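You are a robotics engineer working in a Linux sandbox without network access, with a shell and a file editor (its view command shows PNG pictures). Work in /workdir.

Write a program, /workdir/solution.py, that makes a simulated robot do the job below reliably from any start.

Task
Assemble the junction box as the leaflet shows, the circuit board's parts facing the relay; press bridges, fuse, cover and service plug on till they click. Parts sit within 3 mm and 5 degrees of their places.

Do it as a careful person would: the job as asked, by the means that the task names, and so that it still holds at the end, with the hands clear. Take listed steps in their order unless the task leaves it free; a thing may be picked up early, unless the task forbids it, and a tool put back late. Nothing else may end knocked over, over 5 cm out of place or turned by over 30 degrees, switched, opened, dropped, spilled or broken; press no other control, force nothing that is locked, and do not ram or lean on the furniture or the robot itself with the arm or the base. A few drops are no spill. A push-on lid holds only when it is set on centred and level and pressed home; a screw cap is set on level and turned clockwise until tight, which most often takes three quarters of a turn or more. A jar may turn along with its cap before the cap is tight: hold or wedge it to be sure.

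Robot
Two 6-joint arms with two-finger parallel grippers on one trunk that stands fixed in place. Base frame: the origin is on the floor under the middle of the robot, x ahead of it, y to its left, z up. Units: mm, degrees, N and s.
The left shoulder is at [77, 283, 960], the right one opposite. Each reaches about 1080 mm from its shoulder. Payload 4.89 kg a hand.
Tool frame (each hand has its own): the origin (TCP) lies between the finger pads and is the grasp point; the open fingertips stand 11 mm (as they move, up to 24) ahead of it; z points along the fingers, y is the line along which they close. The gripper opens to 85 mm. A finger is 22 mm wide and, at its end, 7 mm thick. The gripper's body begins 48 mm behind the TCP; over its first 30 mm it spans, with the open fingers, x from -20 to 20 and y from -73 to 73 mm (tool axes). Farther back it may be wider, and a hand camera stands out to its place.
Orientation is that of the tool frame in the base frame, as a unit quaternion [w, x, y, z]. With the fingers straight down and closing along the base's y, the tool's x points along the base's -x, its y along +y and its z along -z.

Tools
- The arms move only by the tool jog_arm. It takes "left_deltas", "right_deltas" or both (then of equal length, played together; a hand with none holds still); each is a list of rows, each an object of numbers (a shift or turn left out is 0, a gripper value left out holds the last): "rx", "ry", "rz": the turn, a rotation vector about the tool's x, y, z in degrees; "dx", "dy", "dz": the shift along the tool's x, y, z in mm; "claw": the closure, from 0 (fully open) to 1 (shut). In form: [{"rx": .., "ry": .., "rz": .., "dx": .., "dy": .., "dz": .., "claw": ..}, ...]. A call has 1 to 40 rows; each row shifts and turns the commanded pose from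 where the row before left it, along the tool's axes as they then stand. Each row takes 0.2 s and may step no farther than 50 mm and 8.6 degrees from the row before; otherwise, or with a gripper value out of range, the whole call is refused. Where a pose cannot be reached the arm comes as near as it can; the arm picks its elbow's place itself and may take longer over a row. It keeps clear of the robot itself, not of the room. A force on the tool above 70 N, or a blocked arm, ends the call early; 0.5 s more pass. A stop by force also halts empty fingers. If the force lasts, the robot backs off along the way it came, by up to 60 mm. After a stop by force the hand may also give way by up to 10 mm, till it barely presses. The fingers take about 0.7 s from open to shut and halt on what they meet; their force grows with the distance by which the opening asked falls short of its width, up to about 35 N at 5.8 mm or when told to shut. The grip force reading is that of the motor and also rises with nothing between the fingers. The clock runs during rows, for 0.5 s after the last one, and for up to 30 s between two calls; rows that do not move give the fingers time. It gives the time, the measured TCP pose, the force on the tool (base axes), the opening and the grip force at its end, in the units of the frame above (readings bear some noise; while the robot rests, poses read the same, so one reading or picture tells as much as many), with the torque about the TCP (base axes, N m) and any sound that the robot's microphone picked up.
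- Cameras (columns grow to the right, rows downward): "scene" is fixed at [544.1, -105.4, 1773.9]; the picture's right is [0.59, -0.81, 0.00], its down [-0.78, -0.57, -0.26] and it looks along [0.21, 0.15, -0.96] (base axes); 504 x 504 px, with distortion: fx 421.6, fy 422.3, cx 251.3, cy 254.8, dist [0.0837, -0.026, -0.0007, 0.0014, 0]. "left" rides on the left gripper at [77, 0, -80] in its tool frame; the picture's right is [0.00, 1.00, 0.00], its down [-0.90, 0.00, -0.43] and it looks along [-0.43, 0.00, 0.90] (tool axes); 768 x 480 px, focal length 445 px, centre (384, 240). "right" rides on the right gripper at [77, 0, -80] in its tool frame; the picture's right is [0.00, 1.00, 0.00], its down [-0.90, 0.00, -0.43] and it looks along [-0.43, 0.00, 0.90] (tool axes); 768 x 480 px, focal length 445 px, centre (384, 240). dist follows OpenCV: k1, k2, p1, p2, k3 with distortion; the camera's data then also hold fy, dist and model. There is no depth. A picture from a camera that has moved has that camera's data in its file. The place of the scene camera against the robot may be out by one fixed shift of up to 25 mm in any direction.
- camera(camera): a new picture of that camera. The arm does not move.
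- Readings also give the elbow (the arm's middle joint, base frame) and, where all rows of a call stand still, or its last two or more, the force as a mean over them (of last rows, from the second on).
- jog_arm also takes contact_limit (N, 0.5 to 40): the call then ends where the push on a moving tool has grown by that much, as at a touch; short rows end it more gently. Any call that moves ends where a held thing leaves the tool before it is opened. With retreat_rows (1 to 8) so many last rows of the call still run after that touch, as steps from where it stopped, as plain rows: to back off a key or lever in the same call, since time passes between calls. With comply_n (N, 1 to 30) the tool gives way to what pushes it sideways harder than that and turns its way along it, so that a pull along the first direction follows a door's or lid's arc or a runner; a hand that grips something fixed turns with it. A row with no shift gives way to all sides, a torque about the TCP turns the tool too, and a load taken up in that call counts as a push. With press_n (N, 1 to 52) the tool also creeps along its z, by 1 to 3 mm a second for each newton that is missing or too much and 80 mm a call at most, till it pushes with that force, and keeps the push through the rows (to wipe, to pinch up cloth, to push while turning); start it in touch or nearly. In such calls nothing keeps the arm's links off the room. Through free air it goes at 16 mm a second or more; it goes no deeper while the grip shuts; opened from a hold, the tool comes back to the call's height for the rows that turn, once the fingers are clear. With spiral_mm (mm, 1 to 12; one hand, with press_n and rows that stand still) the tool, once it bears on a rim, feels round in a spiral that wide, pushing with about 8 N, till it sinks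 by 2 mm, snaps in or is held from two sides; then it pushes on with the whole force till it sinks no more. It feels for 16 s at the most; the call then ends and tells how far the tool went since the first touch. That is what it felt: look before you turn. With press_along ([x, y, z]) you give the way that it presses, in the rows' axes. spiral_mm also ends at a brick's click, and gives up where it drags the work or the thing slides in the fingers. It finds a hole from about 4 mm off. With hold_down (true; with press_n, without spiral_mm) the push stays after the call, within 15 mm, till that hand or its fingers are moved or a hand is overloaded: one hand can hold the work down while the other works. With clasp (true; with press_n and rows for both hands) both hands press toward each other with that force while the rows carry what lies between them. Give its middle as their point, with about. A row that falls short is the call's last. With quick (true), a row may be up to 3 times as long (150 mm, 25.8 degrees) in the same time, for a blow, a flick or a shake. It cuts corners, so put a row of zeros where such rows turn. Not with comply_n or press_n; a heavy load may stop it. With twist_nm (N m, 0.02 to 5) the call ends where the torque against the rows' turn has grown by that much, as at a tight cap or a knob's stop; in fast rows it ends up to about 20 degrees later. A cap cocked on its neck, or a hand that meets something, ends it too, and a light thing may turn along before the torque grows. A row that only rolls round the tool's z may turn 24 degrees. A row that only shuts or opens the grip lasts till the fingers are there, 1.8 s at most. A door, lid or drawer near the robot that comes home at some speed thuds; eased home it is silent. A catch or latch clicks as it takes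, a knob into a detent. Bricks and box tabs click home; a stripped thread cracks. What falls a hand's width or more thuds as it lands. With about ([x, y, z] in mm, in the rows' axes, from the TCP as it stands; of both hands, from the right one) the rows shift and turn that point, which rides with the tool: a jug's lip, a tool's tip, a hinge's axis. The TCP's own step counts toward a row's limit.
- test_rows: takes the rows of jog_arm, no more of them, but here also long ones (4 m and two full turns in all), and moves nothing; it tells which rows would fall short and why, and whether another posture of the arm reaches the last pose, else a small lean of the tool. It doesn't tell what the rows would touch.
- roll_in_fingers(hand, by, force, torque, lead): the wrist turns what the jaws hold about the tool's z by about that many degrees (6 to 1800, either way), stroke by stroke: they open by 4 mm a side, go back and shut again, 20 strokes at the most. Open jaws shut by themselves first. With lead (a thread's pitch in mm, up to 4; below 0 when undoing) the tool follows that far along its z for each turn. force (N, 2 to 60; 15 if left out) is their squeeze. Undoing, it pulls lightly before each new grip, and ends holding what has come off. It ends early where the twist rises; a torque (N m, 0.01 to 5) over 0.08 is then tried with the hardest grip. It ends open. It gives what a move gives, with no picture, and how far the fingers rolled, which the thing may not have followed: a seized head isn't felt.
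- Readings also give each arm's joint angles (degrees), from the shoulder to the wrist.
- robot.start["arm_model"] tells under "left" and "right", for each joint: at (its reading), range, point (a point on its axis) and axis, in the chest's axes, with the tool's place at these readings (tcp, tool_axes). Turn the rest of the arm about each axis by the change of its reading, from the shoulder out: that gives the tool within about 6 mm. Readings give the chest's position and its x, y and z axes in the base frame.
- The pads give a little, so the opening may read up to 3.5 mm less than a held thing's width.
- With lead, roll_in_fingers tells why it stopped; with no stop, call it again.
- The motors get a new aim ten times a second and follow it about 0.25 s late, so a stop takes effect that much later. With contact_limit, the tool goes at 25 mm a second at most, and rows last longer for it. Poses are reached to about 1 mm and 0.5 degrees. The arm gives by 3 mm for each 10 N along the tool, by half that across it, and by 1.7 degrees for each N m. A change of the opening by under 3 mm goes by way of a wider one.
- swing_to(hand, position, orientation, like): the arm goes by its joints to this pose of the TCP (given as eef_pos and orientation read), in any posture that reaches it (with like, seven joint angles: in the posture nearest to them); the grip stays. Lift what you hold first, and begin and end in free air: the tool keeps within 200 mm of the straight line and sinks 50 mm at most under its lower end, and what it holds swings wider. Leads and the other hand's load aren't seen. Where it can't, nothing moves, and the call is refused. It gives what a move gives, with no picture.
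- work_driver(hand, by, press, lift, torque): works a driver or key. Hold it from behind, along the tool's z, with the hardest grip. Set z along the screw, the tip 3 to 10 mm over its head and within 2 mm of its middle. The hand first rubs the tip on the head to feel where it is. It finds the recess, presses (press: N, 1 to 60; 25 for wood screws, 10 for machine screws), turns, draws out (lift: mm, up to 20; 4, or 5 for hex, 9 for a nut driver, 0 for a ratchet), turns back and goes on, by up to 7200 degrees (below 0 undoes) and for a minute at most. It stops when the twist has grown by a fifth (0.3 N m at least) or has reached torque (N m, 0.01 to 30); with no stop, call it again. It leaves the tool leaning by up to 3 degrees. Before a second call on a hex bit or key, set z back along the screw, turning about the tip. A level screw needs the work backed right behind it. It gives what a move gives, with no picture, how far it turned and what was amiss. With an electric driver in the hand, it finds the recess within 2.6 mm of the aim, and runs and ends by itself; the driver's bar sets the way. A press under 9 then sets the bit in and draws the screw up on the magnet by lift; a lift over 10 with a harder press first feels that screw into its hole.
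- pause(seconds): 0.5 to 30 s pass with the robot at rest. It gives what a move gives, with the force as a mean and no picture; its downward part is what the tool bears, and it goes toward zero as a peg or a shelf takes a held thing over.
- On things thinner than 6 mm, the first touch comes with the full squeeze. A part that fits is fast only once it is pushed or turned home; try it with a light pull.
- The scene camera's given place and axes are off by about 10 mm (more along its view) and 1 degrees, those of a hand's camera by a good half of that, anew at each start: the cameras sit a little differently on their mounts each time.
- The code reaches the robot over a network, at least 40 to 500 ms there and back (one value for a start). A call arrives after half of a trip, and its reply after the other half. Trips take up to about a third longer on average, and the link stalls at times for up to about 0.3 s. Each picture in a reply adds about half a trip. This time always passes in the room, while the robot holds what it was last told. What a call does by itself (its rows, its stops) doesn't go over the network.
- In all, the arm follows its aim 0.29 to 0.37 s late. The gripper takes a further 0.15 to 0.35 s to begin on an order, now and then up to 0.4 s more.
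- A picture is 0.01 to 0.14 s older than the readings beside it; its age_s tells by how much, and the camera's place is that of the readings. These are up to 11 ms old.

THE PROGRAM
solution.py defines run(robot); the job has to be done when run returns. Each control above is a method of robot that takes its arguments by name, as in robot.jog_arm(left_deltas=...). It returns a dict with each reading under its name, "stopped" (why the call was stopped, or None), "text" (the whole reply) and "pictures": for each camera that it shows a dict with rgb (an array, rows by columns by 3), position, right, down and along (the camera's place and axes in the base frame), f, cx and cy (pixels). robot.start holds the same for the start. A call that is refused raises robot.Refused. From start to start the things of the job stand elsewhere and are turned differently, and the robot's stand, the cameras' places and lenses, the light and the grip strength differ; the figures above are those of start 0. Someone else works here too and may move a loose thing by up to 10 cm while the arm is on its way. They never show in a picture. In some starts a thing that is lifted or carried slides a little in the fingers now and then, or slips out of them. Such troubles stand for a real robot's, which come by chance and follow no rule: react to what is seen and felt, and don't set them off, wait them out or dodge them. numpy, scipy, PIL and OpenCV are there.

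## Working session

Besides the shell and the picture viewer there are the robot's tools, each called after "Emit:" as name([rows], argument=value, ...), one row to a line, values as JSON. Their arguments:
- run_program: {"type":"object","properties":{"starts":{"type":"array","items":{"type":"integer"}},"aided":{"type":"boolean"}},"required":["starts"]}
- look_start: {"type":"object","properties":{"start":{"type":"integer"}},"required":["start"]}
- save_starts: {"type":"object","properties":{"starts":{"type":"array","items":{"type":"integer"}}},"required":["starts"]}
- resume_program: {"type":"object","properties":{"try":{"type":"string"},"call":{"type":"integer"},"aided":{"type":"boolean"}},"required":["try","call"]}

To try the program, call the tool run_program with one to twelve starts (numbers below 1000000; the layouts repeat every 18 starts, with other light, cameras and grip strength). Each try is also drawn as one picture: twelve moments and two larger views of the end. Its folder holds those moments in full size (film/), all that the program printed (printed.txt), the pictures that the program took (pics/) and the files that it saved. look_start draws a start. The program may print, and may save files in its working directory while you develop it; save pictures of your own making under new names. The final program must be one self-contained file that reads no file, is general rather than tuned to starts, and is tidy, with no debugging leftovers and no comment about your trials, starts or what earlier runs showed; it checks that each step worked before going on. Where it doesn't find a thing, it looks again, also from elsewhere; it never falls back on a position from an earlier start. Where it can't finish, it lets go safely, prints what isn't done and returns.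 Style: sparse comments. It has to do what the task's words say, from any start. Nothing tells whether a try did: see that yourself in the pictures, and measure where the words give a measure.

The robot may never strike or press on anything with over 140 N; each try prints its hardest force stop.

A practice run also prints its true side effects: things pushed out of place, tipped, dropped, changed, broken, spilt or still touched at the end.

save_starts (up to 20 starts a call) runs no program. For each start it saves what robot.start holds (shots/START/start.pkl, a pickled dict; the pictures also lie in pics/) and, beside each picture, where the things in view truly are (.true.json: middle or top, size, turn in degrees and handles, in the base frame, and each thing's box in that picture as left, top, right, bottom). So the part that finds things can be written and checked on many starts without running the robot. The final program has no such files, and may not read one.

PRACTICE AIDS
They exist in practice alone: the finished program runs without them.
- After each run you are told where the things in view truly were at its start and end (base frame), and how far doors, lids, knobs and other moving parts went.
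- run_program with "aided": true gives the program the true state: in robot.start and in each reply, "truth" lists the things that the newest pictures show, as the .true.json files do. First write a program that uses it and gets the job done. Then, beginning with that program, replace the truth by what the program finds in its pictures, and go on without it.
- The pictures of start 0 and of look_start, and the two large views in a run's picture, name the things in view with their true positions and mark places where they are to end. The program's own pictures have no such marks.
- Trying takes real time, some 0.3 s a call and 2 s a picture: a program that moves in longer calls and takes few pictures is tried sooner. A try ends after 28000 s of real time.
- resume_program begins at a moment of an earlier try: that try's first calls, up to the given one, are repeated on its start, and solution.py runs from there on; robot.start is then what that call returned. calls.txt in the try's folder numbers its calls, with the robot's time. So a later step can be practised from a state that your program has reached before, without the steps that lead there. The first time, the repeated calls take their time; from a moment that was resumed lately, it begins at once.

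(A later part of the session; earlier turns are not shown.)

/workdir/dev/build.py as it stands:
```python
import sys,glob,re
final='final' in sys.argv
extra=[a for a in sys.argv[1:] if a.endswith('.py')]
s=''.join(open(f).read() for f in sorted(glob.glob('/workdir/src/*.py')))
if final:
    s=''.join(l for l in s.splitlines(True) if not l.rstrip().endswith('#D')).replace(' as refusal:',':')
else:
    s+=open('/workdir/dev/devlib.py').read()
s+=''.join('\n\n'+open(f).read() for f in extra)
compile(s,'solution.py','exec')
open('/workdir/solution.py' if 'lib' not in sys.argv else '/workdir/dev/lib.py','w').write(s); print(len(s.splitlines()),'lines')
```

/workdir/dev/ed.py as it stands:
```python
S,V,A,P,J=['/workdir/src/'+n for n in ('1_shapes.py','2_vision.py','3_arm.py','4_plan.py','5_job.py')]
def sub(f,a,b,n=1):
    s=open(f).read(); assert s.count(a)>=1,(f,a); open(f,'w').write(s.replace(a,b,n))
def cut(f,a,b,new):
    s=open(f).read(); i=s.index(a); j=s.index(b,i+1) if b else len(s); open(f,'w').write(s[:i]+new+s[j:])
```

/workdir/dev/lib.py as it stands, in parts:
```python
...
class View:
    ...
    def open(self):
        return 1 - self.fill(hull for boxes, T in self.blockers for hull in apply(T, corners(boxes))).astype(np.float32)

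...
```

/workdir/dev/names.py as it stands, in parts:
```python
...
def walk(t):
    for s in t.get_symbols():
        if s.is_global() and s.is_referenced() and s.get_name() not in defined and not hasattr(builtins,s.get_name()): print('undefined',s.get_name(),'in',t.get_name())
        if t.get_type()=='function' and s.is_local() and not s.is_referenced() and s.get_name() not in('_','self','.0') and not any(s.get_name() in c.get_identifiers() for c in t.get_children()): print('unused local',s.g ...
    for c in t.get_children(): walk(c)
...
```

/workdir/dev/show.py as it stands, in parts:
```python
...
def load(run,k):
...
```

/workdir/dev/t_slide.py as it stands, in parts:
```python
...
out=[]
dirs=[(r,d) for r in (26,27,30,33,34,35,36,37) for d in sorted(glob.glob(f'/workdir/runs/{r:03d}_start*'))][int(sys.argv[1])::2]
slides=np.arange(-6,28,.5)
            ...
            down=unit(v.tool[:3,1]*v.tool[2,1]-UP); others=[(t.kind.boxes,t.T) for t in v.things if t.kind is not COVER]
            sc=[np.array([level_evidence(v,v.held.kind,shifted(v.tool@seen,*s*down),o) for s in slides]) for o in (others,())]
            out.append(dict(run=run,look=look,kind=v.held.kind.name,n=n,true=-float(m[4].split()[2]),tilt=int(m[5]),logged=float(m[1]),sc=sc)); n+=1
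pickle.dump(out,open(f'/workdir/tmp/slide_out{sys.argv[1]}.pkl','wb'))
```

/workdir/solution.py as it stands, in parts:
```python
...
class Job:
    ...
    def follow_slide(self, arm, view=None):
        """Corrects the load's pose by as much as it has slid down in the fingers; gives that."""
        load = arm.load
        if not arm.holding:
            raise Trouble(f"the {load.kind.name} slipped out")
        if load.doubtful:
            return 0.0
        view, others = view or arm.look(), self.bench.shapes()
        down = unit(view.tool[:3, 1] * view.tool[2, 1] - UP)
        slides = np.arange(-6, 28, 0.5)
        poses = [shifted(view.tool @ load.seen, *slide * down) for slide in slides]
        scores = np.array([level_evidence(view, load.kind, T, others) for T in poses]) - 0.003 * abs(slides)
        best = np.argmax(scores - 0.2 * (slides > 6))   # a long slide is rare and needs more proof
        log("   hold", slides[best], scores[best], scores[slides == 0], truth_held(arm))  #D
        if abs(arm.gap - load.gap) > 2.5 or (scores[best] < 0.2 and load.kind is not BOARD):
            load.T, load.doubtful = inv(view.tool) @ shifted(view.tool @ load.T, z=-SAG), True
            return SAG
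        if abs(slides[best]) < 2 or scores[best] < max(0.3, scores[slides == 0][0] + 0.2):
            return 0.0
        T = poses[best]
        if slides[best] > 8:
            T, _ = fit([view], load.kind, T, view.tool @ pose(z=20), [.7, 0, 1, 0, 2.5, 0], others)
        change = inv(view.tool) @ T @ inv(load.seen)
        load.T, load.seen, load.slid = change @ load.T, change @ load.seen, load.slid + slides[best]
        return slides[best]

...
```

View /workdir/tmp/a.png

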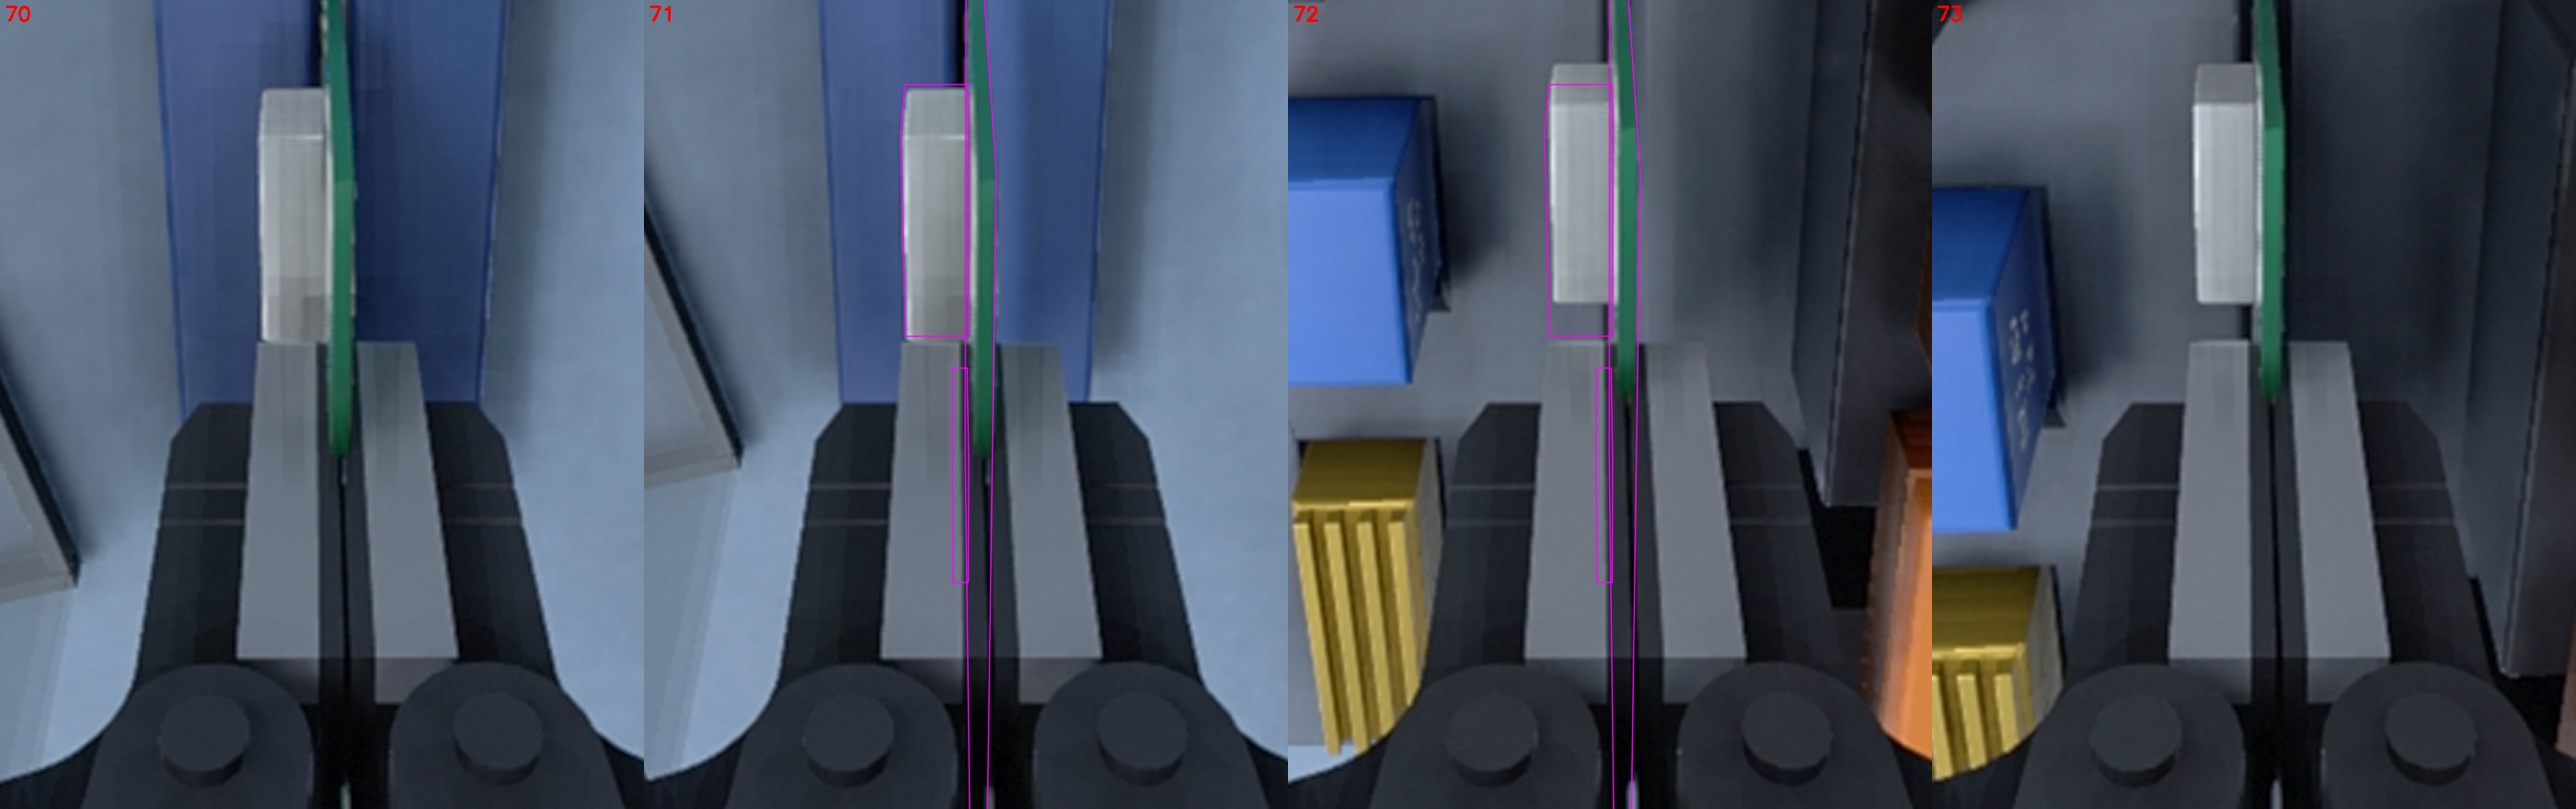

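```bash
cd /workdir && sed -i 's/for r in (26,27,30,33,34,35,36,37)/for r in map(int,sys.argv[2:])/; s#slide_out{sys.argv\[1\]}#slide_out{sys.argv[1]}_{sys.argv[2]}#; s/for o in (others,())/for o in (others,)/' dev/t_slide.py && (OMP_NUM_THREADS=1 python3 dev/t_slide.py 0 40 & OMP_NUM_THREADS=1 python3 dev/t_slide.py 1 40; wait); cat > dev/t_slide_sum.py <<'E'
import pickle,glob,numpy as np
R=sum((pickle.load(open(f,'rb')) for f in glob.glob('/workdir/tmp/slide_out*.pkl')),[])
slides=np.arange(-6,28,.5); print(len(R))
def decide(s,b,kind):
    if s[b]<0.2 and kind!='circuit board': return 30
    if abs(slides[b])<2 or s[b]<max(.3,s[slides==0][0]+.2): return 0
    return slides[b]
def pen(p,far,low):
    def f(sc,kind):
        s=sc-0.003*abs(slides); return decide(s,(s-p*(slides>far)-(slides<low)).argmax(),kind)
    return f
for args in ((0,0,-9),(.2,6,-9),(.2,12,-2),(.2,15,-1.5),(.2,15,-2)):
    print(args); f=pen(*args)
    for r in R:
        e=f(r['sc'][0],r['kind'])
        if abs(e-r['true'])>3.6 and not (e==30 and r['true']>20): print('    ',r['run'],r['look'],r['kind'],'n',r['n'],'true',r['true'],'tilt',r['tilt'],'est',e,'near',r['sc'][0][slides<=6].max().round(2),'far',r['sc'][0][slides>6].max().round(2))
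E
python3 dev/t_slide_sum.py
```

```text
1785
(0, 0, -9)
     26.11 22 contactor n 1 true 32.6 tilt 0 est -5.0 near 0.43 far 0.15
     30.110 41 bridge n 1 true 0.7 tilt 0 est 30 near 0.2 far 0.01
     33.216 72 relay n 1 true 0.5 tilt 0 est 24.0 near 0.77 far 0.88
     36.303 22 contactor n 1 true 32.4 tilt 12 est 24.5 near 0.08 far 0.57
     37.308 79 circuit board n 1 true -1.5 tilt 0 est 5.5 near 0.65 far 0.62
     26.4 155 circuit board n 1 true -3.7 tilt 0 est 0 near 0.22 far 0.42
     26.9 28 contactor n 1 true 28.4 tilt 0 est 0 near 0.02 far 0.37
     34.230 25 contactor n 1 true 33.7 tilt 0 est 0 near 0.45 far 0.09
     37.320 97 relay n 1 true 1.1 tilt 0 est 25.5 near 0.83 far 0.92
     40.329 118 circuit board n 1 true 4.2 tilt 3 est 22.5 near 0.4 far 0.65
(0.2, 6, -9)
     26.11 22 contactor n 1 true 32.6 tilt 0 est -5.0 near 0.43 far 0.15
     30.110 41 bridge n 1 true 0.7 tilt 0 est 30 near 0.2 far 0.01
     36.303 22 contactor n 1 true 32.4 tilt 12 est 24.5 near 0.08 far 0.57
     37.308 79 circuit board n 1 true -1.5 tilt 0 est 5.5 near 0.65 far 0.62
     26.4 155 circuit board n 1 true -3.7 tilt 0 est 0 near 0.22 far 0.42
     26.9 28 contactor n 1 true 28.4 tilt 0 est 0 near 0.02 far 0.37
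     34.230 25 contactor n 1 true 33.7 tilt 0 est 0 near 0.45 far 0.09
     40.329 72 circuit board n 1 true 6.7 tilt 1 est -3.5 near 0.86 far 0.9
     40.329 118 circuit board n 1 true 4.2 tilt 3 est 0 near 0.4 far 0.65
(0.2, 12, -2)
     30.110 41 bridge n 1 true 0.7 tilt 0 est 30 near 0.2 far 0.01
     36.303 22 contactor n 1 true 32.4 tilt 12 est 24.5 near 0.08 far 0.57
     37.308 79 circuit board n 1 true -1.5 tilt 0 est 5.5 near 0.65 far 0.62
     26.4 155 circuit board n 1 true -3.7 tilt 0 est 0 near 0.22 far 0.42
     26.9 28 contactor n 1 true 28.4 tilt 0 est 0 near 0.02 far 0.37
     34.230 25 contactor n 1 true 33.7 tilt 0 est 0 near 0.45 far 0.09
     40.329 118 circuit board n 1 true 4.2 tilt 3 est 11.5 near 0.4 far 0.65
(0.2, 15, -1.5)
     30.110 41 bridge n 1 true 0.7 tilt 0 est 30 near 0.2 far 0.01
     36.303 22 contactor n 1 true 32.4 tilt 12 est 24.5 near 0.08 far 0.57
     37.308 79 circuit board n 1 true -1.5 tilt 0 est 5.5 near 0.65 far 0.62
     26.4 155 circuit board n 1 true -3.7 tilt 0 est 0 near 0.22 far 0.42
     26.9 28 contactor n 1 true 28.4 tilt 0 est 0 near 0.02 far 0.37
     34.230 25 contactor n 1 true 33.7 tilt 0 est 0 near 0.45 far 0.09
     40.329 118 circuit board n 1 true 4.2 tilt 3 est 11.5 near 0.4 far 0.65
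(0.2, 15, -2)
     30.110 41 bridge n 1 true 0.7 tilt 0 est 30 near 0.2 far 0.01
     36.303 22 contactor n 1 true 32.4 tilt 12 est 24.5 near 0.08 far 0.57
     37.308 79 circuit board n 1 true -1.5 tilt 0 est 5.5 near 0.65 far 0.62
     26.4 155 circuit board n 1 true -3.7 tilt 0 est 0 near 0.22 far 0.42
     26.9 28 contactor n 1 true 28.4 tilt 0 est 0 near 0.02 far 0.37
     34.230 25 contactor n 1 true 33.7 tilt 0 est 0 near 0.45 far 0.09
     40.329 118 circuit board n 1 true 4.2 tilt 3 est 11.5 near 0.4 far 0.65
```

```bash
cd /workdir && PYTHONPATH=dev python3 - <<'E'
from ed import *
sub(J,"slides = np.arange(-6, 28, 0.5)","slides = np.arange(-2, 28, 0.5)")
sub(J,"0.2 * (slides > 6))","0.2 * (slides > 12))")
sub(J,"if abs(slides[best]) < 2 or scores","if slides[best] < 2 or scores")
E
rm -rf tmp/src_v3; cp -r src tmp/src_v3; python3 dev/build.py final; cp solution.py tmp/final_v3.py
awk 'length>140{print FILENAME": "FNR": "length}' solution.py; grep -n -E "#D|log\(|_STATE|truth|pickle|open\(|brief" solution.py; python3 -m pyflakes solution.py 2>&1 | head; python3 -c "
import ast,re;s=open('solution.py').read();t=ast.parse(s)
for n in ast.walk(t):
    if isinstance(n,(ast.FunctionDef,ast.ClassDef)) and len(re.findall(r'\b'+n.name+r'\b',s))<2: print('unused',n.name)
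"; grep -n "#" solution.py | grep -v -- "-----" | cut -c1-170
```

```text
2109 lines
267:    def open(self):
273:        logs = np.log(cv2.GaussianBlur(self.rgb, (0, 0), 0.7) + 4)
561:    hue = (np.log(profile + 6) * hues[:, None]).sum(2)
749:            shade = detail(np.log(view.sample(view.rgb, view.project(points)[0]) + 4) @ hue)
python3.13: No module named pyflakes
unused run
unused __post_init__
80:# The way in which red, green and blue change from the surroundings into a box.
114:    outline: int = 9        # so many of the first boxes show the colour
116:    grips: tuple = ()       # (turn of the closing line from y, width, y, foot and top of the faces to hold)
173:COVER_TRIM = COVER.boxes[:6]    # label, handle and rim, which are not clear
183:# Middles of the white lettering on the base: K1, K2, F1, K3, R1.
192:    blur: float = 0.0       # how far off the pose may be
193:    views: tuple = ()       # pictures that show it as it lies now
204:    T: np.ndarray           # on the base
205:    entry: float            # the height over the seat at which the part is first guided
473:                # A bright blade of the fuse may have been taken for a part of its body.
541:    # An outline against another box of the same tint does not show.
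559:    # At the edge of a coloured box the hue changes too, which it does not between its faces.
664:        # Glare on the cover leaves the lettering faint.
716:# Marks on the long sides that tell top from bottom: their hue in red, green and blue, and lines (text, half length, foot, top).
793:        # The room beyond the bench is as grey as these, and so are the base and glare on the cover, where only contrast tells.
797:            # Its glossy faces can be as light as the base, but are then warmer.
984:    T: np.ndarray           # in the tool's frame
985:    seen: np.ndarray        # the same, as the hand's camera makes it out
986:    gap: float              # of the fingers, when they took it
987:    opening: float          # to let go of it
988:    depth: float            # how far they then have to draw back
989:    slid: float = 0.0       # down the fingers, since then
991:    doubtful: bool = False  # it is no longer held as it was taken, and how is not known
1011:        self.aim = self.T       # the commanded pose
1015:        self.failures = Counter()   # of each grip
1176:        self.outline = None     # corners of its top, anticlockwise
1179:        self.fitted = {}        # seat: the Thing in it
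1306:    # A lattice of poses: along the straight line, on many levels, and drawn in toward the shoulder.
1346:THIN = 5.0      # narrower grips hold the board by its faces
1351:    T: np.ndarray           # the tool's pose on the part
1354:    depth: float            # how far the fingertips pass the part's nearest point
1355:    rest: np.ndarray        # how the part is set down from this grip
1385:        # For a board that lies flat: by its connector, or by two edges where they are raised; or by any edge that stands up.
1398:        # For a part on its side or on its head: grips that turn it a quarter upward, and ones that only move it into the open.
1416:    seated: np.ndarray = None       # the part's pose on the base, if it goes straight there
1417:    staged: np.ndarray = None       # else its pose on the bench; with neither it goes to the other hand
1418:    parked: bool = False            # the board goes into its slot the wrong way round, for a better grip
1513:MOST_STEPS = 24  # for one seat
1514:SLOT = 3.6      # the width of the board's slot
1515:SAG = 30.0      # how much lower a load may hang when its hold is in doubt
1525:        self.missing = []       # (kind, where it was last known to be)
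1799:        # The fingers centre the part and square it up.
1831:        best = np.argmax(scores - 0.2 * (slides > 12))   # a long slide is rare and needs more proof
```

```bash
cd /workdir && grep -n "refusal" solution.py; python3 -c "import solution" && rm -rf __pycache__; md5sum solution.py
```

```text
3227a8bb4cdbfb6b640b4c816d0064d4  solution.py
```

Emit:
run_program(starts=[400,401,402,403,404,405,406,407,408,409,410,411])

```text
start 400: the program ran to its end; ended at 1050 s after 347 calls; force stops 0; side effects: none; picture: runs/041_start400/film.png
truly, at the start (base frame, mm): junction box base middle [810.0, 118.0, 775.0], turned -93.0 degrees; black contactor middle [783.0, -278.0, 766.0], turned 145.0 degrees; black contactor middle [942.0, -30.0, 766.0], turned 93.0 degrees; blue relay middle [741.0, -177.0, 757.0], turned -89.0 degrees; gold resistor middle [801.0, -349.0, 754.0], turned -28.0 degrees; green circuit board middle [927.0, 321.0, 771.0], turned -52.0 degrees; white fuse middle [810.0, -92.0, 755.0], turned 109.0 degrees; copper bridge middle [910.0, -188.0, 749.0], turned 108.0 degrees; copper bridge middle [706.0, -108.0, 749.0], turned -145.0 degrees; clear cover middle [721.0, 425.0, 783.0], turned -98.0 degrees; orange service plug middle [626.0, 184.0, 765.0], turned 91.0 degrees
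truly, at the end (base frame, mm): junction box base middle [811.0, 118.0, 775.0], turned -93.0 degrees; black contactor middle [851.0, 191.0, 774.0], turned 87.0 degrees; black contactor middle [842.0, 41.0, 774.0], turned 87.0 degrees; blue relay middle [767.0, 112.0, 765.0], turned -93.0 degrees; gold resistor middle [763.0, 45.0, 762.0], turned 87.0 degrees; green circuit board middle [802.0, 119.0, 775.0], turned -93.0 degrees; white fuse middle [771.0, 190.0, 775.0], turned 87.0 degrees; copper bridge middle [844.0, 70.0, 800.0], turned 87.0 degrees; copper bridge middle [849.0, 161.0, 800.0], turned -93.0 degrees; clear cover middle [811.0, 118.0, 792.0], turned -93.0 degrees; orange service plug middle [846.0, 116.0, 815.0], turned 87.0 degrees
Mishap: the contactor is not where it was
The junction box is assembled.

start 401: the program ran to its end; ended at 747 s after 283 calls; force stops 0; side effects: none; picture: runs/041_start401/film.png
truly, at the start (base frame, mm): junction box base middle [710.0, 45.0, 775.0], turned -93.0 degrees; black contactor middle [562.0, 51.0, 766.0], turned 73.0 degrees; black contactor middle [843.0, 178.0, 766.0], turned -17.0 degrees; blue relay middle [644.0, -225.0, 757.0], turned 124.0 degrees; gold resistor middle [669.0, -304.0, 754.0], turned 176.0 degrees; green circuit board middle [873.0, 302.0, 771.0], turned -103.0 degrees; white fuse middle [563.0, 144.0, 755.0], turned -88.0 degrees; copper bridge middle [560.0, -180.0, 749.0], turned 149.0 degrees; copper bridge middle [564.0, -90.0, 749.0], turned 97.0 degrees; clear cover middle [751.0, 378.0, 783.0], turned -90.0 degrees; orange service plug middle [581.0, 394.0, 765.0], turned -179.0 degrees; board holder middle [878.0, 301.0, 748.0], turned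 -103.0 degrees; safety goggles middle [1060.0, 530.0, 777.0], turned -78.0 degrees
truly, at the end (base frame, mm): junction box base middle [710.0, 47.0, 775.0], turned -94.0 degrees; black contactor middle [749.0, 120.0, 774.0], turned 87.0 degrees; black contactor middle [740.0, -30.0, 774.0], turned -94.0 degrees; blue relay middle [665.0, 42.0, 765.0], turned 87.0 degrees; gold resistor middle [662.0, -24.0, 762.0], turned -94.0 degrees; green circuit board middle [701.0, 48.0, 775.0], turned -94.0 degrees; white fuse middle [670.0, 120.0, 775.0], turned -93.0 degrees; copper bridge middle [742.0, -1.0, 800.0], turned 86.0 degrees; copper bridge middle [748.0, 90.0, 800.0], turned 86.0 degrees; clear cover middle [710.0, 47.0, 792.0], turned -93.0 degrees; orange service plug middle [745.0, 45.0, 815.0], turned 86.0 degrees
The junction box is assembled.

start 402: the program ran to its end; ended at 884 s after 303 calls; force stops 0; side effects: none; picture: runs/041_start402/film.png
truly, at the start (base frame, mm): junction box base middle [700.0, 109.0, 775.0], turned 175.0 degrees; black contactor middle [495.0, 113.0, 766.0], turned -174.0 degrees; black contactor middle [633.0, -124.0, 766.0], turned 5.0 degrees; blue relay middle [553.0, -14.0, 757.0], turned -158.0 degrees; gold resistor middle [541.0, -183.0, 754.0], turned -88.0 degrees; green circuit board middle [789.0, 265.0, 771.0], turned -88.0 degrees; white fuse middle [762.0, -79.0, 755.0], turned -43.0 degrees; copper bridge middle [566.0, -71.0, 749.0], turned -4.0 degrees; copper bridge middle [730.0, -197.0, 749.0], turned 118.0 degrees; clear cover middle [625.0, 389.0, 783.0], turned 59.0 degrees; orange service plug middle [802.0, 484.0, 765.0], turned -107.0 degrees; board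 holder middle [794.0, 266.0, 748.0], turned -88.0 degrees
truly, at the end (base frame, mm): junction box base middle [699.0, 110.0, 775.0], turned 175.0 degrees; black contactor middle [771.0, 68.0, 774.0], turned 175.0 degrees; black contactor middle [622.0, 82.0, 774.0], turned -5.0 degrees; blue relay middle [696.0, 154.0, 765.0], turned 175.0 degrees; gold resistor middle [628.0, 160.0, 762.0], turned -5.0 degrees; green circuit board middle [700.0, 119.0, 775.0], turned 175.0 degrees; white fuse middle [773.0, 146.0, 775.0], turned -5.0 degrees; copper bridge middle [741.0, 70.0, 800.0], turned -5.0 degrees; copper bridge middle [651.0, 79.0, 800.0], turned 175.0 degrees; clear cover middle [699.0, 110.0, 792.0], turned 175.0 degrees; orange service plug middle [696.0, 75.0, 815.0], turned 175.0 degrees
Mishap: the contactor is not where it was
The junction box is assembled.

start 403: the program ran to its end; ended at 805 s after 312 calls; force stops 0; side effects: none; picture: runs/041_start403/film.png
truly, at the start (base frame, mm): junction box base middle [625.0, 50.0, 775.0], turned -90.0 degrees; black contactor middle [602.0, -282.0, 766.0], turned 12.0 degrees; black contactor middle [756.0, -115.0, 766.0], turned 18.0 degrees; blue relay middle [532.0, -175.0, 757.0], turned -69.0 degrees; gold resistor middle [796.0, 63.0, 754.0], turned 53.0 degrees; green circuit board middle [730.0, 339.0, 771.0], turned -80.0 degrees; white fuse middle [513.0, -263.0, 755.0], turned -101.0 degrees; copper bridge middle [686.0, -321.0, 749.0], turned 165.0 degrees; copper bridge middle [645.0, -160.0, 749.0], turned -111.0 degrees; clear cover middle [557.0, 362.0, 783.0], turned -74.0 degrees; orange service plug middle [470.0, 39.0, 765.0], turned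 88.0 degrees; board holder middle [734.0, 340.0, 748.0], turned -80.0 degrees; leaflet middle [954.0, 97.0, 873.0], turned -92.0 degrees
truly, at the end (base frame, mm): junction box base middle [626.0, 48.0, 775.0], turned -90.0 degrees; black contactor middle [661.0, -27.0, 774.0], turned 90.0 degrees; black contactor middle [661.0, 123.0, 774.0], turned 90.0 degrees; blue relay middle [582.0, 40.0, 765.0], turned -90.0 degrees; gold resistor middle [582.0, -27.0, 762.0], turned 90.0 degrees; green circuit board middle [617.0, 48.0, 775.0], turned -90.0 degrees; white fuse middle [582.0, 118.0, 775.0], turned -90.0 degrees; copper bridge middle [661.0, 94.0, 800.0], turned -89.0 degrees; copper bridge middle [661.0, 3.0, 800.0], turned -90.0 degrees; clear cover middle [626.0, 48.0, 792.0], turned -90.0 degrees; orange service plug middle [661.0, 49.0, 815.0], turned 91.0 degrees
Mishap: the bridge is not where it was
The junction box is assembled.

start 404: the program ran to its end; ended at 912 s after 330 calls; force stops 0; side effects: none; picture: runs/041_start404/film.png
truly, at the start (base frame, mm): junction box base middle [750.0, -45.0, 775.0], turned -70.0 degrees; black contactor middle [951.0, -160.0, 766.0], turned -10.0 degrees; black contactor middle [808.0, -274.0, 766.0], turned 154.0 degrees; blue relay middle [957.0, -333.0, 757.0], turned 105.0 degrees; gold resistor middle [738.0, -453.0, 754.0], turned -88.0 degrees; green circuit board middle [929.0, 248.0, 771.0], turned -104.0 degrees; white fuse middle [726.0, -272.0, 755.0], turned 53.0 degrees; copper bridge middle [603.0, -136.0, 749.0], turned 81.0 degrees; copper bridge middle [616.0, -251.0, 749.0], turned -62.0 degrees; clear cover middle [775.0, 263.0, 783.0], turned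 -105.0 degrees; orange service plug middle [622.0, 275.0, 765.0], turned 30.0 degrees
truly, at the end (base frame, mm): junction box base middle [749.0, -45.0, 775.0], turned -70.0 degrees; black contactor middle [808.0, -104.0, 774.0], turned -70.0 degrees; black contactor middle [756.0, 37.0, 774.0], turned 110.0 degrees; blue relay middle [710.0, -68.0, 765.0], turned 110.0 degrees; gold resistor middle [734.0, -131.0, 762.0], turned -70.0 degrees; green circuit board middle [741.0, -48.0, 775.0], turned -70.0 degrees; white fuse middle [684.0, 6.0, 775.0], turned 110.0 degrees; copper bridge middle [766.0, 10.0, 800.0], turned 110.0 degrees; copper bridge middle [798.0, -75.0, 800.0], turned -70.0 degrees; clear cover middle [749.0, -45.0, 792.0], turned -70.0 degrees; orange service plug middle [782.0, -33.0, 815.0], turned -70.0 degrees
Mishap: the contactor is not where it was
Mishap: the right arm was stopped on its way
The junction box is assembled.

start 405: the program ran to its end; ended at 714 s after 274 calls; force stops 0; side effects: none; picture: runs/041_start405/film.png
truly, at the start (base frame, mm): junction box base middle [692.0, 25.0, 775.0], turned 165.0 degrees; black contactor middle [712.0, -172.0, 766.0], turned -158.0 degrees; black contactor middle [831.0, -187.0, 766.0], turned -125.0 degrees; blue relay middle [516.0, -48.0, 757.0], turned 170.0 degrees; gold resistor middle [500.0, -240.0, 754.0], turned 95.0 degrees; green circuit board middle [805.0, 217.0, 771.0], turned -70.0 degrees; white fuse middle [622.0, 185.0, 755.0], turned 45.0 degrees; copper bridge middle [530.0, -170.0, 749.0], turned -121.0 degrees; copper bridge middle [713.0, -275.0, 749.0], turned -168.0 degrees; clear cover middle [659.0, 387.0, 783.0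], turned -100.0 degrees; orange service plug middle [497.0, 66.0, 765.0], turned -85.0 degrees; board holder middle [810.0, 219.0, 748.0], turned -70.0 degrees; leaflet middle [971.0, 184.0, 873.0], turned -88.0 degrees
truly, at the end (base frame, mm): junction box base middle [692.0, 25.0, 775.0], turned 165.0 degrees; black contactor middle [756.0, -29.0, 774.0], turned 165.0 degrees; black contactor middle [611.0, 11.0, 774.0], turned 165.0 degrees; blue relay middle [696.0, 70.0, 765.0], turned 165.0 degrees; gold resistor middle [632.0, 86.0, 762.0], turned 165.0 degrees; green circuit board middle [695.0, 34.0, 775.0], turned 165.0 degrees; white fuse middle [771.0, 49.0, 775.0], turned -15.0 degrees; copper bridge middle [640.0, 3.0, 800.0], turned 165.0 degrees; copper bridge middle [728.0, -21.0, 800.0], turned 165.0 degrees; clear cover middle [692.0, 25.0, 792.0], turned 165.0 degrees; orange service plug middle [684.0, -9.0, 815.0], turned -15.0 degrees
The junction box is assembled.

start 406: the program ran to its end; ended at 768 s after 282 calls; force stops 0; side effects: none; picture: runs/041_start406/film.png
truly, at the start (base frame, mm): junction box base middle [599.0, 34.0, 775.0], turned 8.0 degrees; black contactor middle [834.0, 45.0, 766.0], turned -168.0 degrees; black contactor middle [741.0, -177.0, 766.0], turned 40.0 degrees; blue relay middle [638.0, -272.0, 757.0], turned -14.0 degrees; gold resistor middle [569.0, -297.0, 754.0], turned -68.0 degrees; green circuit board middle [832.0, 239.0, 771.0], turned -72.0 degrees; white fuse middle [670.0, -423.0, 755.0], turned -69.0 degrees; copper bridge middle [593.0, -149.0, 749.0], turned 166.0 degrees; copper bridge middle [530.0, -228.0, 749.0], turned -15.0 degrees; clear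 cover middle [680.0, 321.0, 783.0], turned -78.0 degrees; orange service plug middle [525.0, 232.0, 765.0], turned -80.0 degrees; board holder middle [836.0, 240.0, 748.0], turned -72.0 degrees; leaflet middle [1003.0, -38.0, 873.0], turned -95.0 degrees
truly, at the end (base frame, mm): junction box base middle [599.0, 33.0, 775.0], turned 8.0 degrees; black contactor middle [668.0, 78.0, 774.0], turned -172.0 degrees; black contactor middle [520.0, 57.0, 774.0], turned 8.0 degrees; blue relay middle [614.0, -10.0, 765.0], turned 8.0 degrees; gold resistor middle [679.0, -1.0, 762.0], turned 8.0 degrees; green circuit board middle [600.0, 24.0, 775.0], turned 8.0 degrees; white fuse middle [536.0, -20.0, 775.0], turned 8.0 degrees; copper bridge middle [639.0, 74.0, 800.0], turned -172.0 degrees; copper bridge middle [549.0, 61.0, 800.0], turned 8.0 degrees; clear cover middle [599.0, 33.0, 792.0], turned 8.0 degrees; orange service plug middle [594.0, 68.0, 815.0], turned -172.0 degrees
The junction box is assembled.

start 407: the program ran to its end; ended at 934 s after 372 calls; force stops 0; side effects: none; picture: runs/041_start407/film.png
truly, at the start (base frame, mm): junction box base middle [779.0, -53.0, 775.0], turned -112.0 degrees; black contactor middle [612.0, -389.0, 766.0], turned 8.0 degrees; black contactor middle [587.0, -521.0, 766.0], turned -43.0 degrees; blue relay middle [584.0, 77.0, 757.0], turned -164.0 degrees; gold resistor middle [560.0, -2.0, 754.0], turned 145.0 degrees; green circuit board middle [865.0, 181.0, 771.0], turned -96.0 degrees; white fuse middle [774.0, -287.0, 755.0], turned -98.0 degrees; copper bridge middle [837.0, -297.0, 749.0], turned -26.0 degrees; copper bridge middle [615.0, -65.0, 749.0],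 turned -18.0 degrees; clear cover middle [724.0, 258.0, 783.0], turned -84.0 degrees; orange service plug middle [570.0, 176.0, 765.0], turned 15.0 degrees
truly, at the end (base frame, mm): junction box base middle [778.0, -56.0, 775.0], turned -112.0 degrees; black contactor middle [839.0, 1.0, 774.0], turned 68.0 degrees; black contactor middle [783.0, -138.0, 774.0], turned 68.0 degrees; blue relay middle [735.0, -47.0, 765.0], turned -112.0 degrees; gold resistor middle [710.0, -110.0, 762.0], turned -112.0 degrees; green circuit board middle [770.0, -53.0, 775.0], turned -112.0 degrees; white fuse middle [763.0, 26.0, 775.0], turned -112.0 degrees; copper bridge middle [828.0, -26.0, 800.0], turned 68.0 degrees; copper bridge middle [794.0, -111.0, 800.0], turned 68.0 degrees; clear cover middle [778.0, -56.0, 792.0], turned -112.0 degrees; orange service plug middle [811.0, -69.0, 815.0], turned 68.0 degrees
Mishap: the contactor did not come up as it should
Mishap: the circuit board is not in its seat
The junction box is assembled.

start 408: the program ran to its end; ended at 838 s after 301 calls; force stops 0; side effects: none; picture: runs/041_start408/film.png
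truly, at the start (base frame, mm): junction box base middle [753.0, -15.0, 775.0], turned -77.0 degrees; black contactor middle [807.0, -447.0, 766.0], turned 134.0 degrees; black contactor middle [890.0, -316.0, 766.0], turned 105.0 degrees; blue relay middle [702.0, -190.0, 757.0], turned 146.0 degrees; gold resistor middle [890.0, -370.0, 754.0], turned 6.0 degrees; green circuit board middle [919.0, 261.0, 771.0], turned -105.0 degrees; white fuse middle [916.0, 11.0, 755.0], turned 103.0 degrees; copper bridge middle [785.0, -220.0, 749.0], turned -180.0 degrees; copper bridge middle [710.0, -247.0, 749.0], turned 151.0 degrees; clear cover middle [738.0, 252.0, 783.0], turned 163.0 degrees; orange service plug middle [606.0, -33.0, 765.0], turned 109.0 degrees; board holder middle [923.0, 260.0, 748.0], turned -105.0 degrees
truly, at the end (base frame, mm): junction box base middle [753.0, -17.0, 775.0], turned -77.0 degrees; black contactor middle [770.0, 64.0, 774.0], turned 103.0 degrees; black contactor middle [804.0, -81.0, 774.0], turned 104.0 degrees; blue relay middle [712.0, -35.0, 765.0], turned 103.0 degrees; gold resistor middle [728.0, -100.0, 762.0], turned 103.0 degrees; green circuit board middle [744.0, -19.0, 775.0], turned -77.0 degrees; white fuse middle [695.0, 42.0, 775.0], turned 103.0 degrees; copper bridge middle [777.0, 36.0, 800.0], turned -77.0 degrees; copper bridge middle [798.0, -53.0, 800.0], turned 103.0 degrees; clear cover middle [753.0, -17.0, 792.0], turned -77.0 degrees; orange service plug middle [787.0, -9.0, 815.0], turned 103.0 degrees
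Mishap: the relay is not where it was
The junction box is assembled.

start 409: the program ran to its end; ended at 1006 s after 409 calls; force stops 0; side effects: none; picture: runs/041_start409/film.png
truly, at the start (base frame, mm): junction box base middle [751.0, 129.0, 775.0], turned -84.0 degrees; black contactor middle [1058.0, -75.0, 766.0], turned 35.0 degrees; black contactor middle [832.0, -157.0, 766.0], turned 81.0 degrees; blue relay middle [778.0, -188.0, 757.0], turned -173.0 degrees; gold resistor middle [678.0, -29.0, 754.0], turned 176.0 degrees; green circuit board middle [898.0, 333.0, 771.0], turned -75.0 degrees; white fuse middle [928.0, -229.0, 755.0], turned 144.0 degrees; copper bridge middle [624.0, 84.0, 749.0], turned -92.0 degrees; copper bridge middle [618.0, -114.0, 749.0], turned 50.0 degrees; clear cover middle [713.0, 417.0, 783.0], turned 10.0 degrees; orange service plug middle [899.0, 166.0, 765.0], turned 77.0 degrees
truly, at the end (base frame, mm): junction box base middle [750.0, 129.0, 775.0], turned -84.0 degrees; black contactor middle [791.0, 58.0, 774.0], turned 96.0 degrees; black contactor middle [777.0, 207.0, 774.0], turned 96.0 degrees; blue relay middle [706.0, 117.0, 765.0], turned -85.0 degrees; gold resistor middle [712.0, 50.0, 762.0], turned 96.0 degrees; green circuit board middle [740.0, 128.0, 775.0], turned -84.0 degrees; white fuse middle [699.0, 195.0, 775.0], turned -84.0 degrees; copper bridge middle [789.0, 87.0, 800.0], turned -84.0 degrees; copper bridge middle [780.0, 178.0, 800.0], turned 95.0 degrees; clear cover middle [750.0, 129.0, 792.0], turned -84.0 degrees; orange service plug middle [784.0, 133.0, 815.0], turned 95.0 degrees
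Mishap: the contactor slipped out
Mishap: the bridge slipped out
Mishap: the relay slipped out
The junction box is assembled.

start 410: the program ran to its end; ended at 1093 s after 378 calls; force stops 0; side effects: none; picture: runs/041_start410/film.png
truly, at the start (base frame, mm): junction box base middle [824.0, 112.0, 775.0], turned -98.0 degrees; black contactor middle [973.0, -32.0, 766.0], turned 170.0 degrees; black contactor middle [966.0, -115.0, 766.0], turned 98.0 degrees; blue relay middle [914.0, -186.0, 757.0], turned 63.0 degrees; gold resistor middle [747.0, -189.0, 754.0], turned -61.0 degrees; green circuit board middle [978.0, 378.0, 771.0], turned -75.0 degrees; white fuse middle [632.0, 80.0, 755.0], turned -99.0 degrees; copper bridge middle [783.0, -318.0, 749.0], turned -40.0 degrees; copper bridge middle [864.0, -93.0, 749.0], turned -104.0 degrees; clear cover middle [834.0, 415.0, 783.0], turned -88.0 degrees; orange service plug middle [673.0, 417.0, 765.0], turned -106.0 degrees
truly, at the end (base frame, mm): junction box base middle [739.0, 137.0, 775.0], turned -96.0 degrees; black contactor middle [781.0, 208.0, 774.0], turned -95.0 degrees; black contactor middle [767.0, 58.0, 774.0], turned 85.0 degrees; blue relay middle [695.0, 133.0, 765.0], turned 84.0 degrees; gold resistor middle [688.0, 66.0, 762.0], turned -95.0 degrees; green circuit board middle [730.0, 138.0, 775.0], turned -96.0 degrees; white fuse middle [702.0, 211.0, 775.0], turned -95.0 degrees; copper bridge middle [778.0, 179.0, 800.0], turned 85.0 degrees; copper bridge middle [769.0, 88.0, 800.0], turned -95.0 degrees; clear cover middle [739.0, 137.0, 792.0], turned -96.0 degrees; orange service plug middle [774.0, 134.0, 815.0], turned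 -95.0 degrees
Mishap: the left arm was stopped on its way
Mishap: the contactor did not come up as it should
The junction box is assembled.

start 411: the program ran to its end; ended at 953 s after 337 calls; force stops 0; side effects: none; picture: runs/041_start411/film.png
truly, at the start (base frame, mm): junction box base middle [751.0, 37.0, 775.0], turned -22.0 degrees; black contactor middle [876.0, -202.0, 766.0], turned 74.0 degrees; black contactor middle [767.0, -327.0, 766.0], turned -66.0 degrees; blue relay middle [639.0, -253.0, 757.0], turned 160.0 degrees; gold resistor middle [627.0, -386.0, 754.0], turned 146.0 degrees; green circuit board middle [910.0, 317.0, 771.0], turned -95.0 degrees; white fuse middle [583.0, -164.0, 755.0], turned -106.0 degrees; copper bridge middle [797.0, -170.0, 749.0], turned 144.0 degrees; copper bridge middle [696.0, -259.0, 749.0], turned 47.0 degrees; clear cover middle [711.0, 330.0, 783.0], turned 90.0 degrees; orange service plug middle [558.0, -33.0, 765.0], turned -29.0 degrees
truly, at the end (base frame, mm): junction box base middle [752.0, 37.0, 775.0], turned -22.0 degrees; black contactor middle [835.0, 41.0, 774.0], turned -22.0 degrees; black contactor middle [696.0, 98.0, 774.0], turned -22.0 degrees; blue relay middle [743.0, -7.0, 765.0], turned 158.0 degrees; gold resistor middle [804.0, -31.0, 762.0], turned 158.0 degrees; green circuit board middle [748.0, 28.0, 775.0], turned -22.0 degrees; white fuse middle [670.0, 23.0, 775.0], turned -22.0 degrees; copper bridge middle [723.0, 86.0, 800.0], turned 158.0 degrees; copper bridge middle [807.0, 52.0, 800.0], turned -22.0 degrees; clear cover middle [752.0, 37.0, 792.0], turned -22.0 degrees; orange service plug middle [765.0, 69.0, 815.0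], turned -22.0 degrees
Mishap: the resistor slipped out
Mishap: the circuit board is not in its seat
The junction box is assembled.
```

```bash
cd /workdir; ls runs/041_start410 runs/041_start410/film; ls runs/041_start410/pics | grep png | wc -l; cut -c1-200 runs/041_start410/calls.txt | sed -n 38,110p
```

```text
runs/041_start410:
calls.txt
film
film.png
pics
printed.txt
solution.py

runs/041_start410/film:
00_0s.png
01_29s.png
02_69s.png
03_147s.png
04_198s.png
05_262s.png
06_335s.png
07_418s.png
08_520s.png
09_726s.png
10_900s.png
11_1093s.png
120
38 129.8 s jog_arm
39 135.2 s jog_arm
40 135.5 s camera
41 138.7 s jog_arm
42 141.4 s jog_arm
43 142.6 s swing_to
44 142.9 s camera
45 146.8 s jog_arm
46 149.3 s jog_arm
47 149.6 s camera
48 152.2 s jog_arm
49 152.4 s camera
50 164.0 s jog_arm
51 164.3 s camera
52 168.5 s jog_arm
53 170.1 s jog_arm
54 173.3 s jog_arm
55 187.0 s jog_arm
56 192.4 s jog_arm
57 192.7 s camera
58 195.6 s jog_arm
59 198.4 s jog_arm
60 199.6 s swing_to
61 199.9 s camera
62 203.8 s jog_arm
63 205.5 s jog_arm
64 205.8 s camera
65 208.4 s jog_arm
66 208.7 s camera
67 218.3 s jog_arm
68 218.6 s camera
69 221.8 s jog_arm
70 231.4 s jog_arm
71 231.7 s camera
72 235.6 s jog_arm
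73 237.2 s jog_arm
74 240.3 s jog_arm
75 248.6 s jog_arm
76 255.6 s jog_arm
77 255.9 s camera
78 259.1 s jog_arm
79 261.9 s jog_arm
80 263.1 s swing_to
81 263.4 s camera
82 267.3 s jog_arm
83 269.7 s jog_arm
84 270.1 s camera
85 272.7 s jog_arm
86 272.9 s camera
87 274.8 s jog_arm
88 276.6 s jog_arm
89 279.8 s jog_arm
90 282.6 s jog_arm
91 286.8 s jog_arm
92 288.4 s jog_arm
93 288.7 s camera
94 292.3 s jog_arm
95 292.6 s camera
96 297.8 s jog_arm
97 302.3 s jog_arm
98 303.9 s jog_arm
99 304.2 s camera
100 313.1 s jog_arm
101 313.4 s camera
102 322.2 s jog_arm
103 322.5 s camera
104 335.0 s jog_arm
105 340.4 s jog_arm
106 340.7 s camera
107 343.9 s jog_arm
108 346.7 s jog_arm
109 348.0 s swing_to
110 348.2 s camera
```

View /workdir/runs/041_start410/film.png

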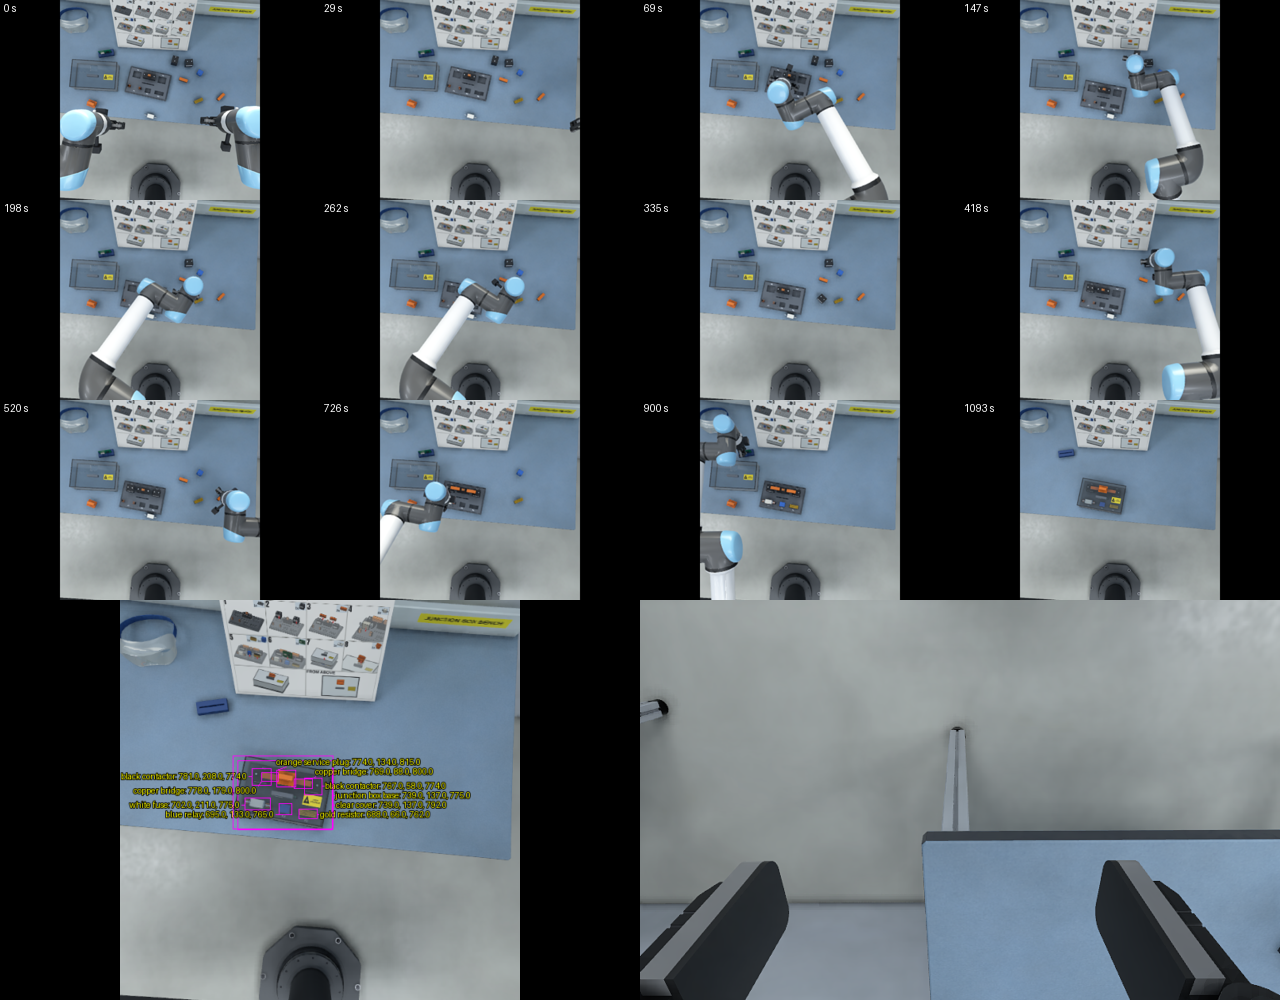

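```bash
cd /workdir && ls runs/041_start410/pics | grep png | tr '\n' ' ' | cut -c1-900; python3 - <<'E'
import cv2,glob,os,numpy as np
d='/workdir/runs/041_start410'
fs=[f for f in sorted(glob.glob(d+'/pics/*.png'),key=lambda f:int(os.path.basename(f).split('_')[0])) if not os.path.basename(f).startswith('000')]
ts=[l.split()[1] for l in open(d+'/calls.txt') if 'camera' in l and l[0].isdigit()]
print(len(fs),len(ts))
ims=[]
for k in range(15,39):
    im=cv2.resize(cv2.imread(fs[k]),None,fx=.6,fy=.6,interpolation=cv2.INTER_AREA); cv2.putText(im,f'{k} {ts[k]}s {fs[k][-9:-4]}',(4,20),0,.6,(0,0,255),2); ims.append(im)
cv2.imwrite('/workdir/tmp/a.png',np.vstack([np.hstack(ims[i:i+4]) for i in range(0,24,4)]))
E
```

```text
000_left.png 000_right.png 000_scene.png 005_left.png 008_left.png 010_left.png 013_left.png 017_right.png 019_right.png 022_right.png 024_right.png 027_right.png 030_right.png 034_right.png 038_left.png 041_left.png 043_left.png 046_left.png 048_left.png 052_right.png 057_right.png 061_right.png 063_right.png 066_right.png 074_left.png 079_left.png 082_left.png 084_left.png 087_left.png 091_left.png 098_left.png 103_left.png 106_left.png 108_left.png 116_left.png 119_left.png 123_right.png 126_right.png 128_right.png 132_left.png 136_left.png 140_left.png 142_left.png 145_left.png 153_left.png 155_left.png 158_right.png 163_right.png 166_right.png 168_right.png 170_right.png 177_right.png 181_right.png 185_right.png 187_right.png 189_right.png 197_right.png 200_left.png 203_right.png 208_right.png 211_right.png 213_right.png 217_right.png 224_left.png 229_right.png 233_right.png 236_rig
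117 117
```

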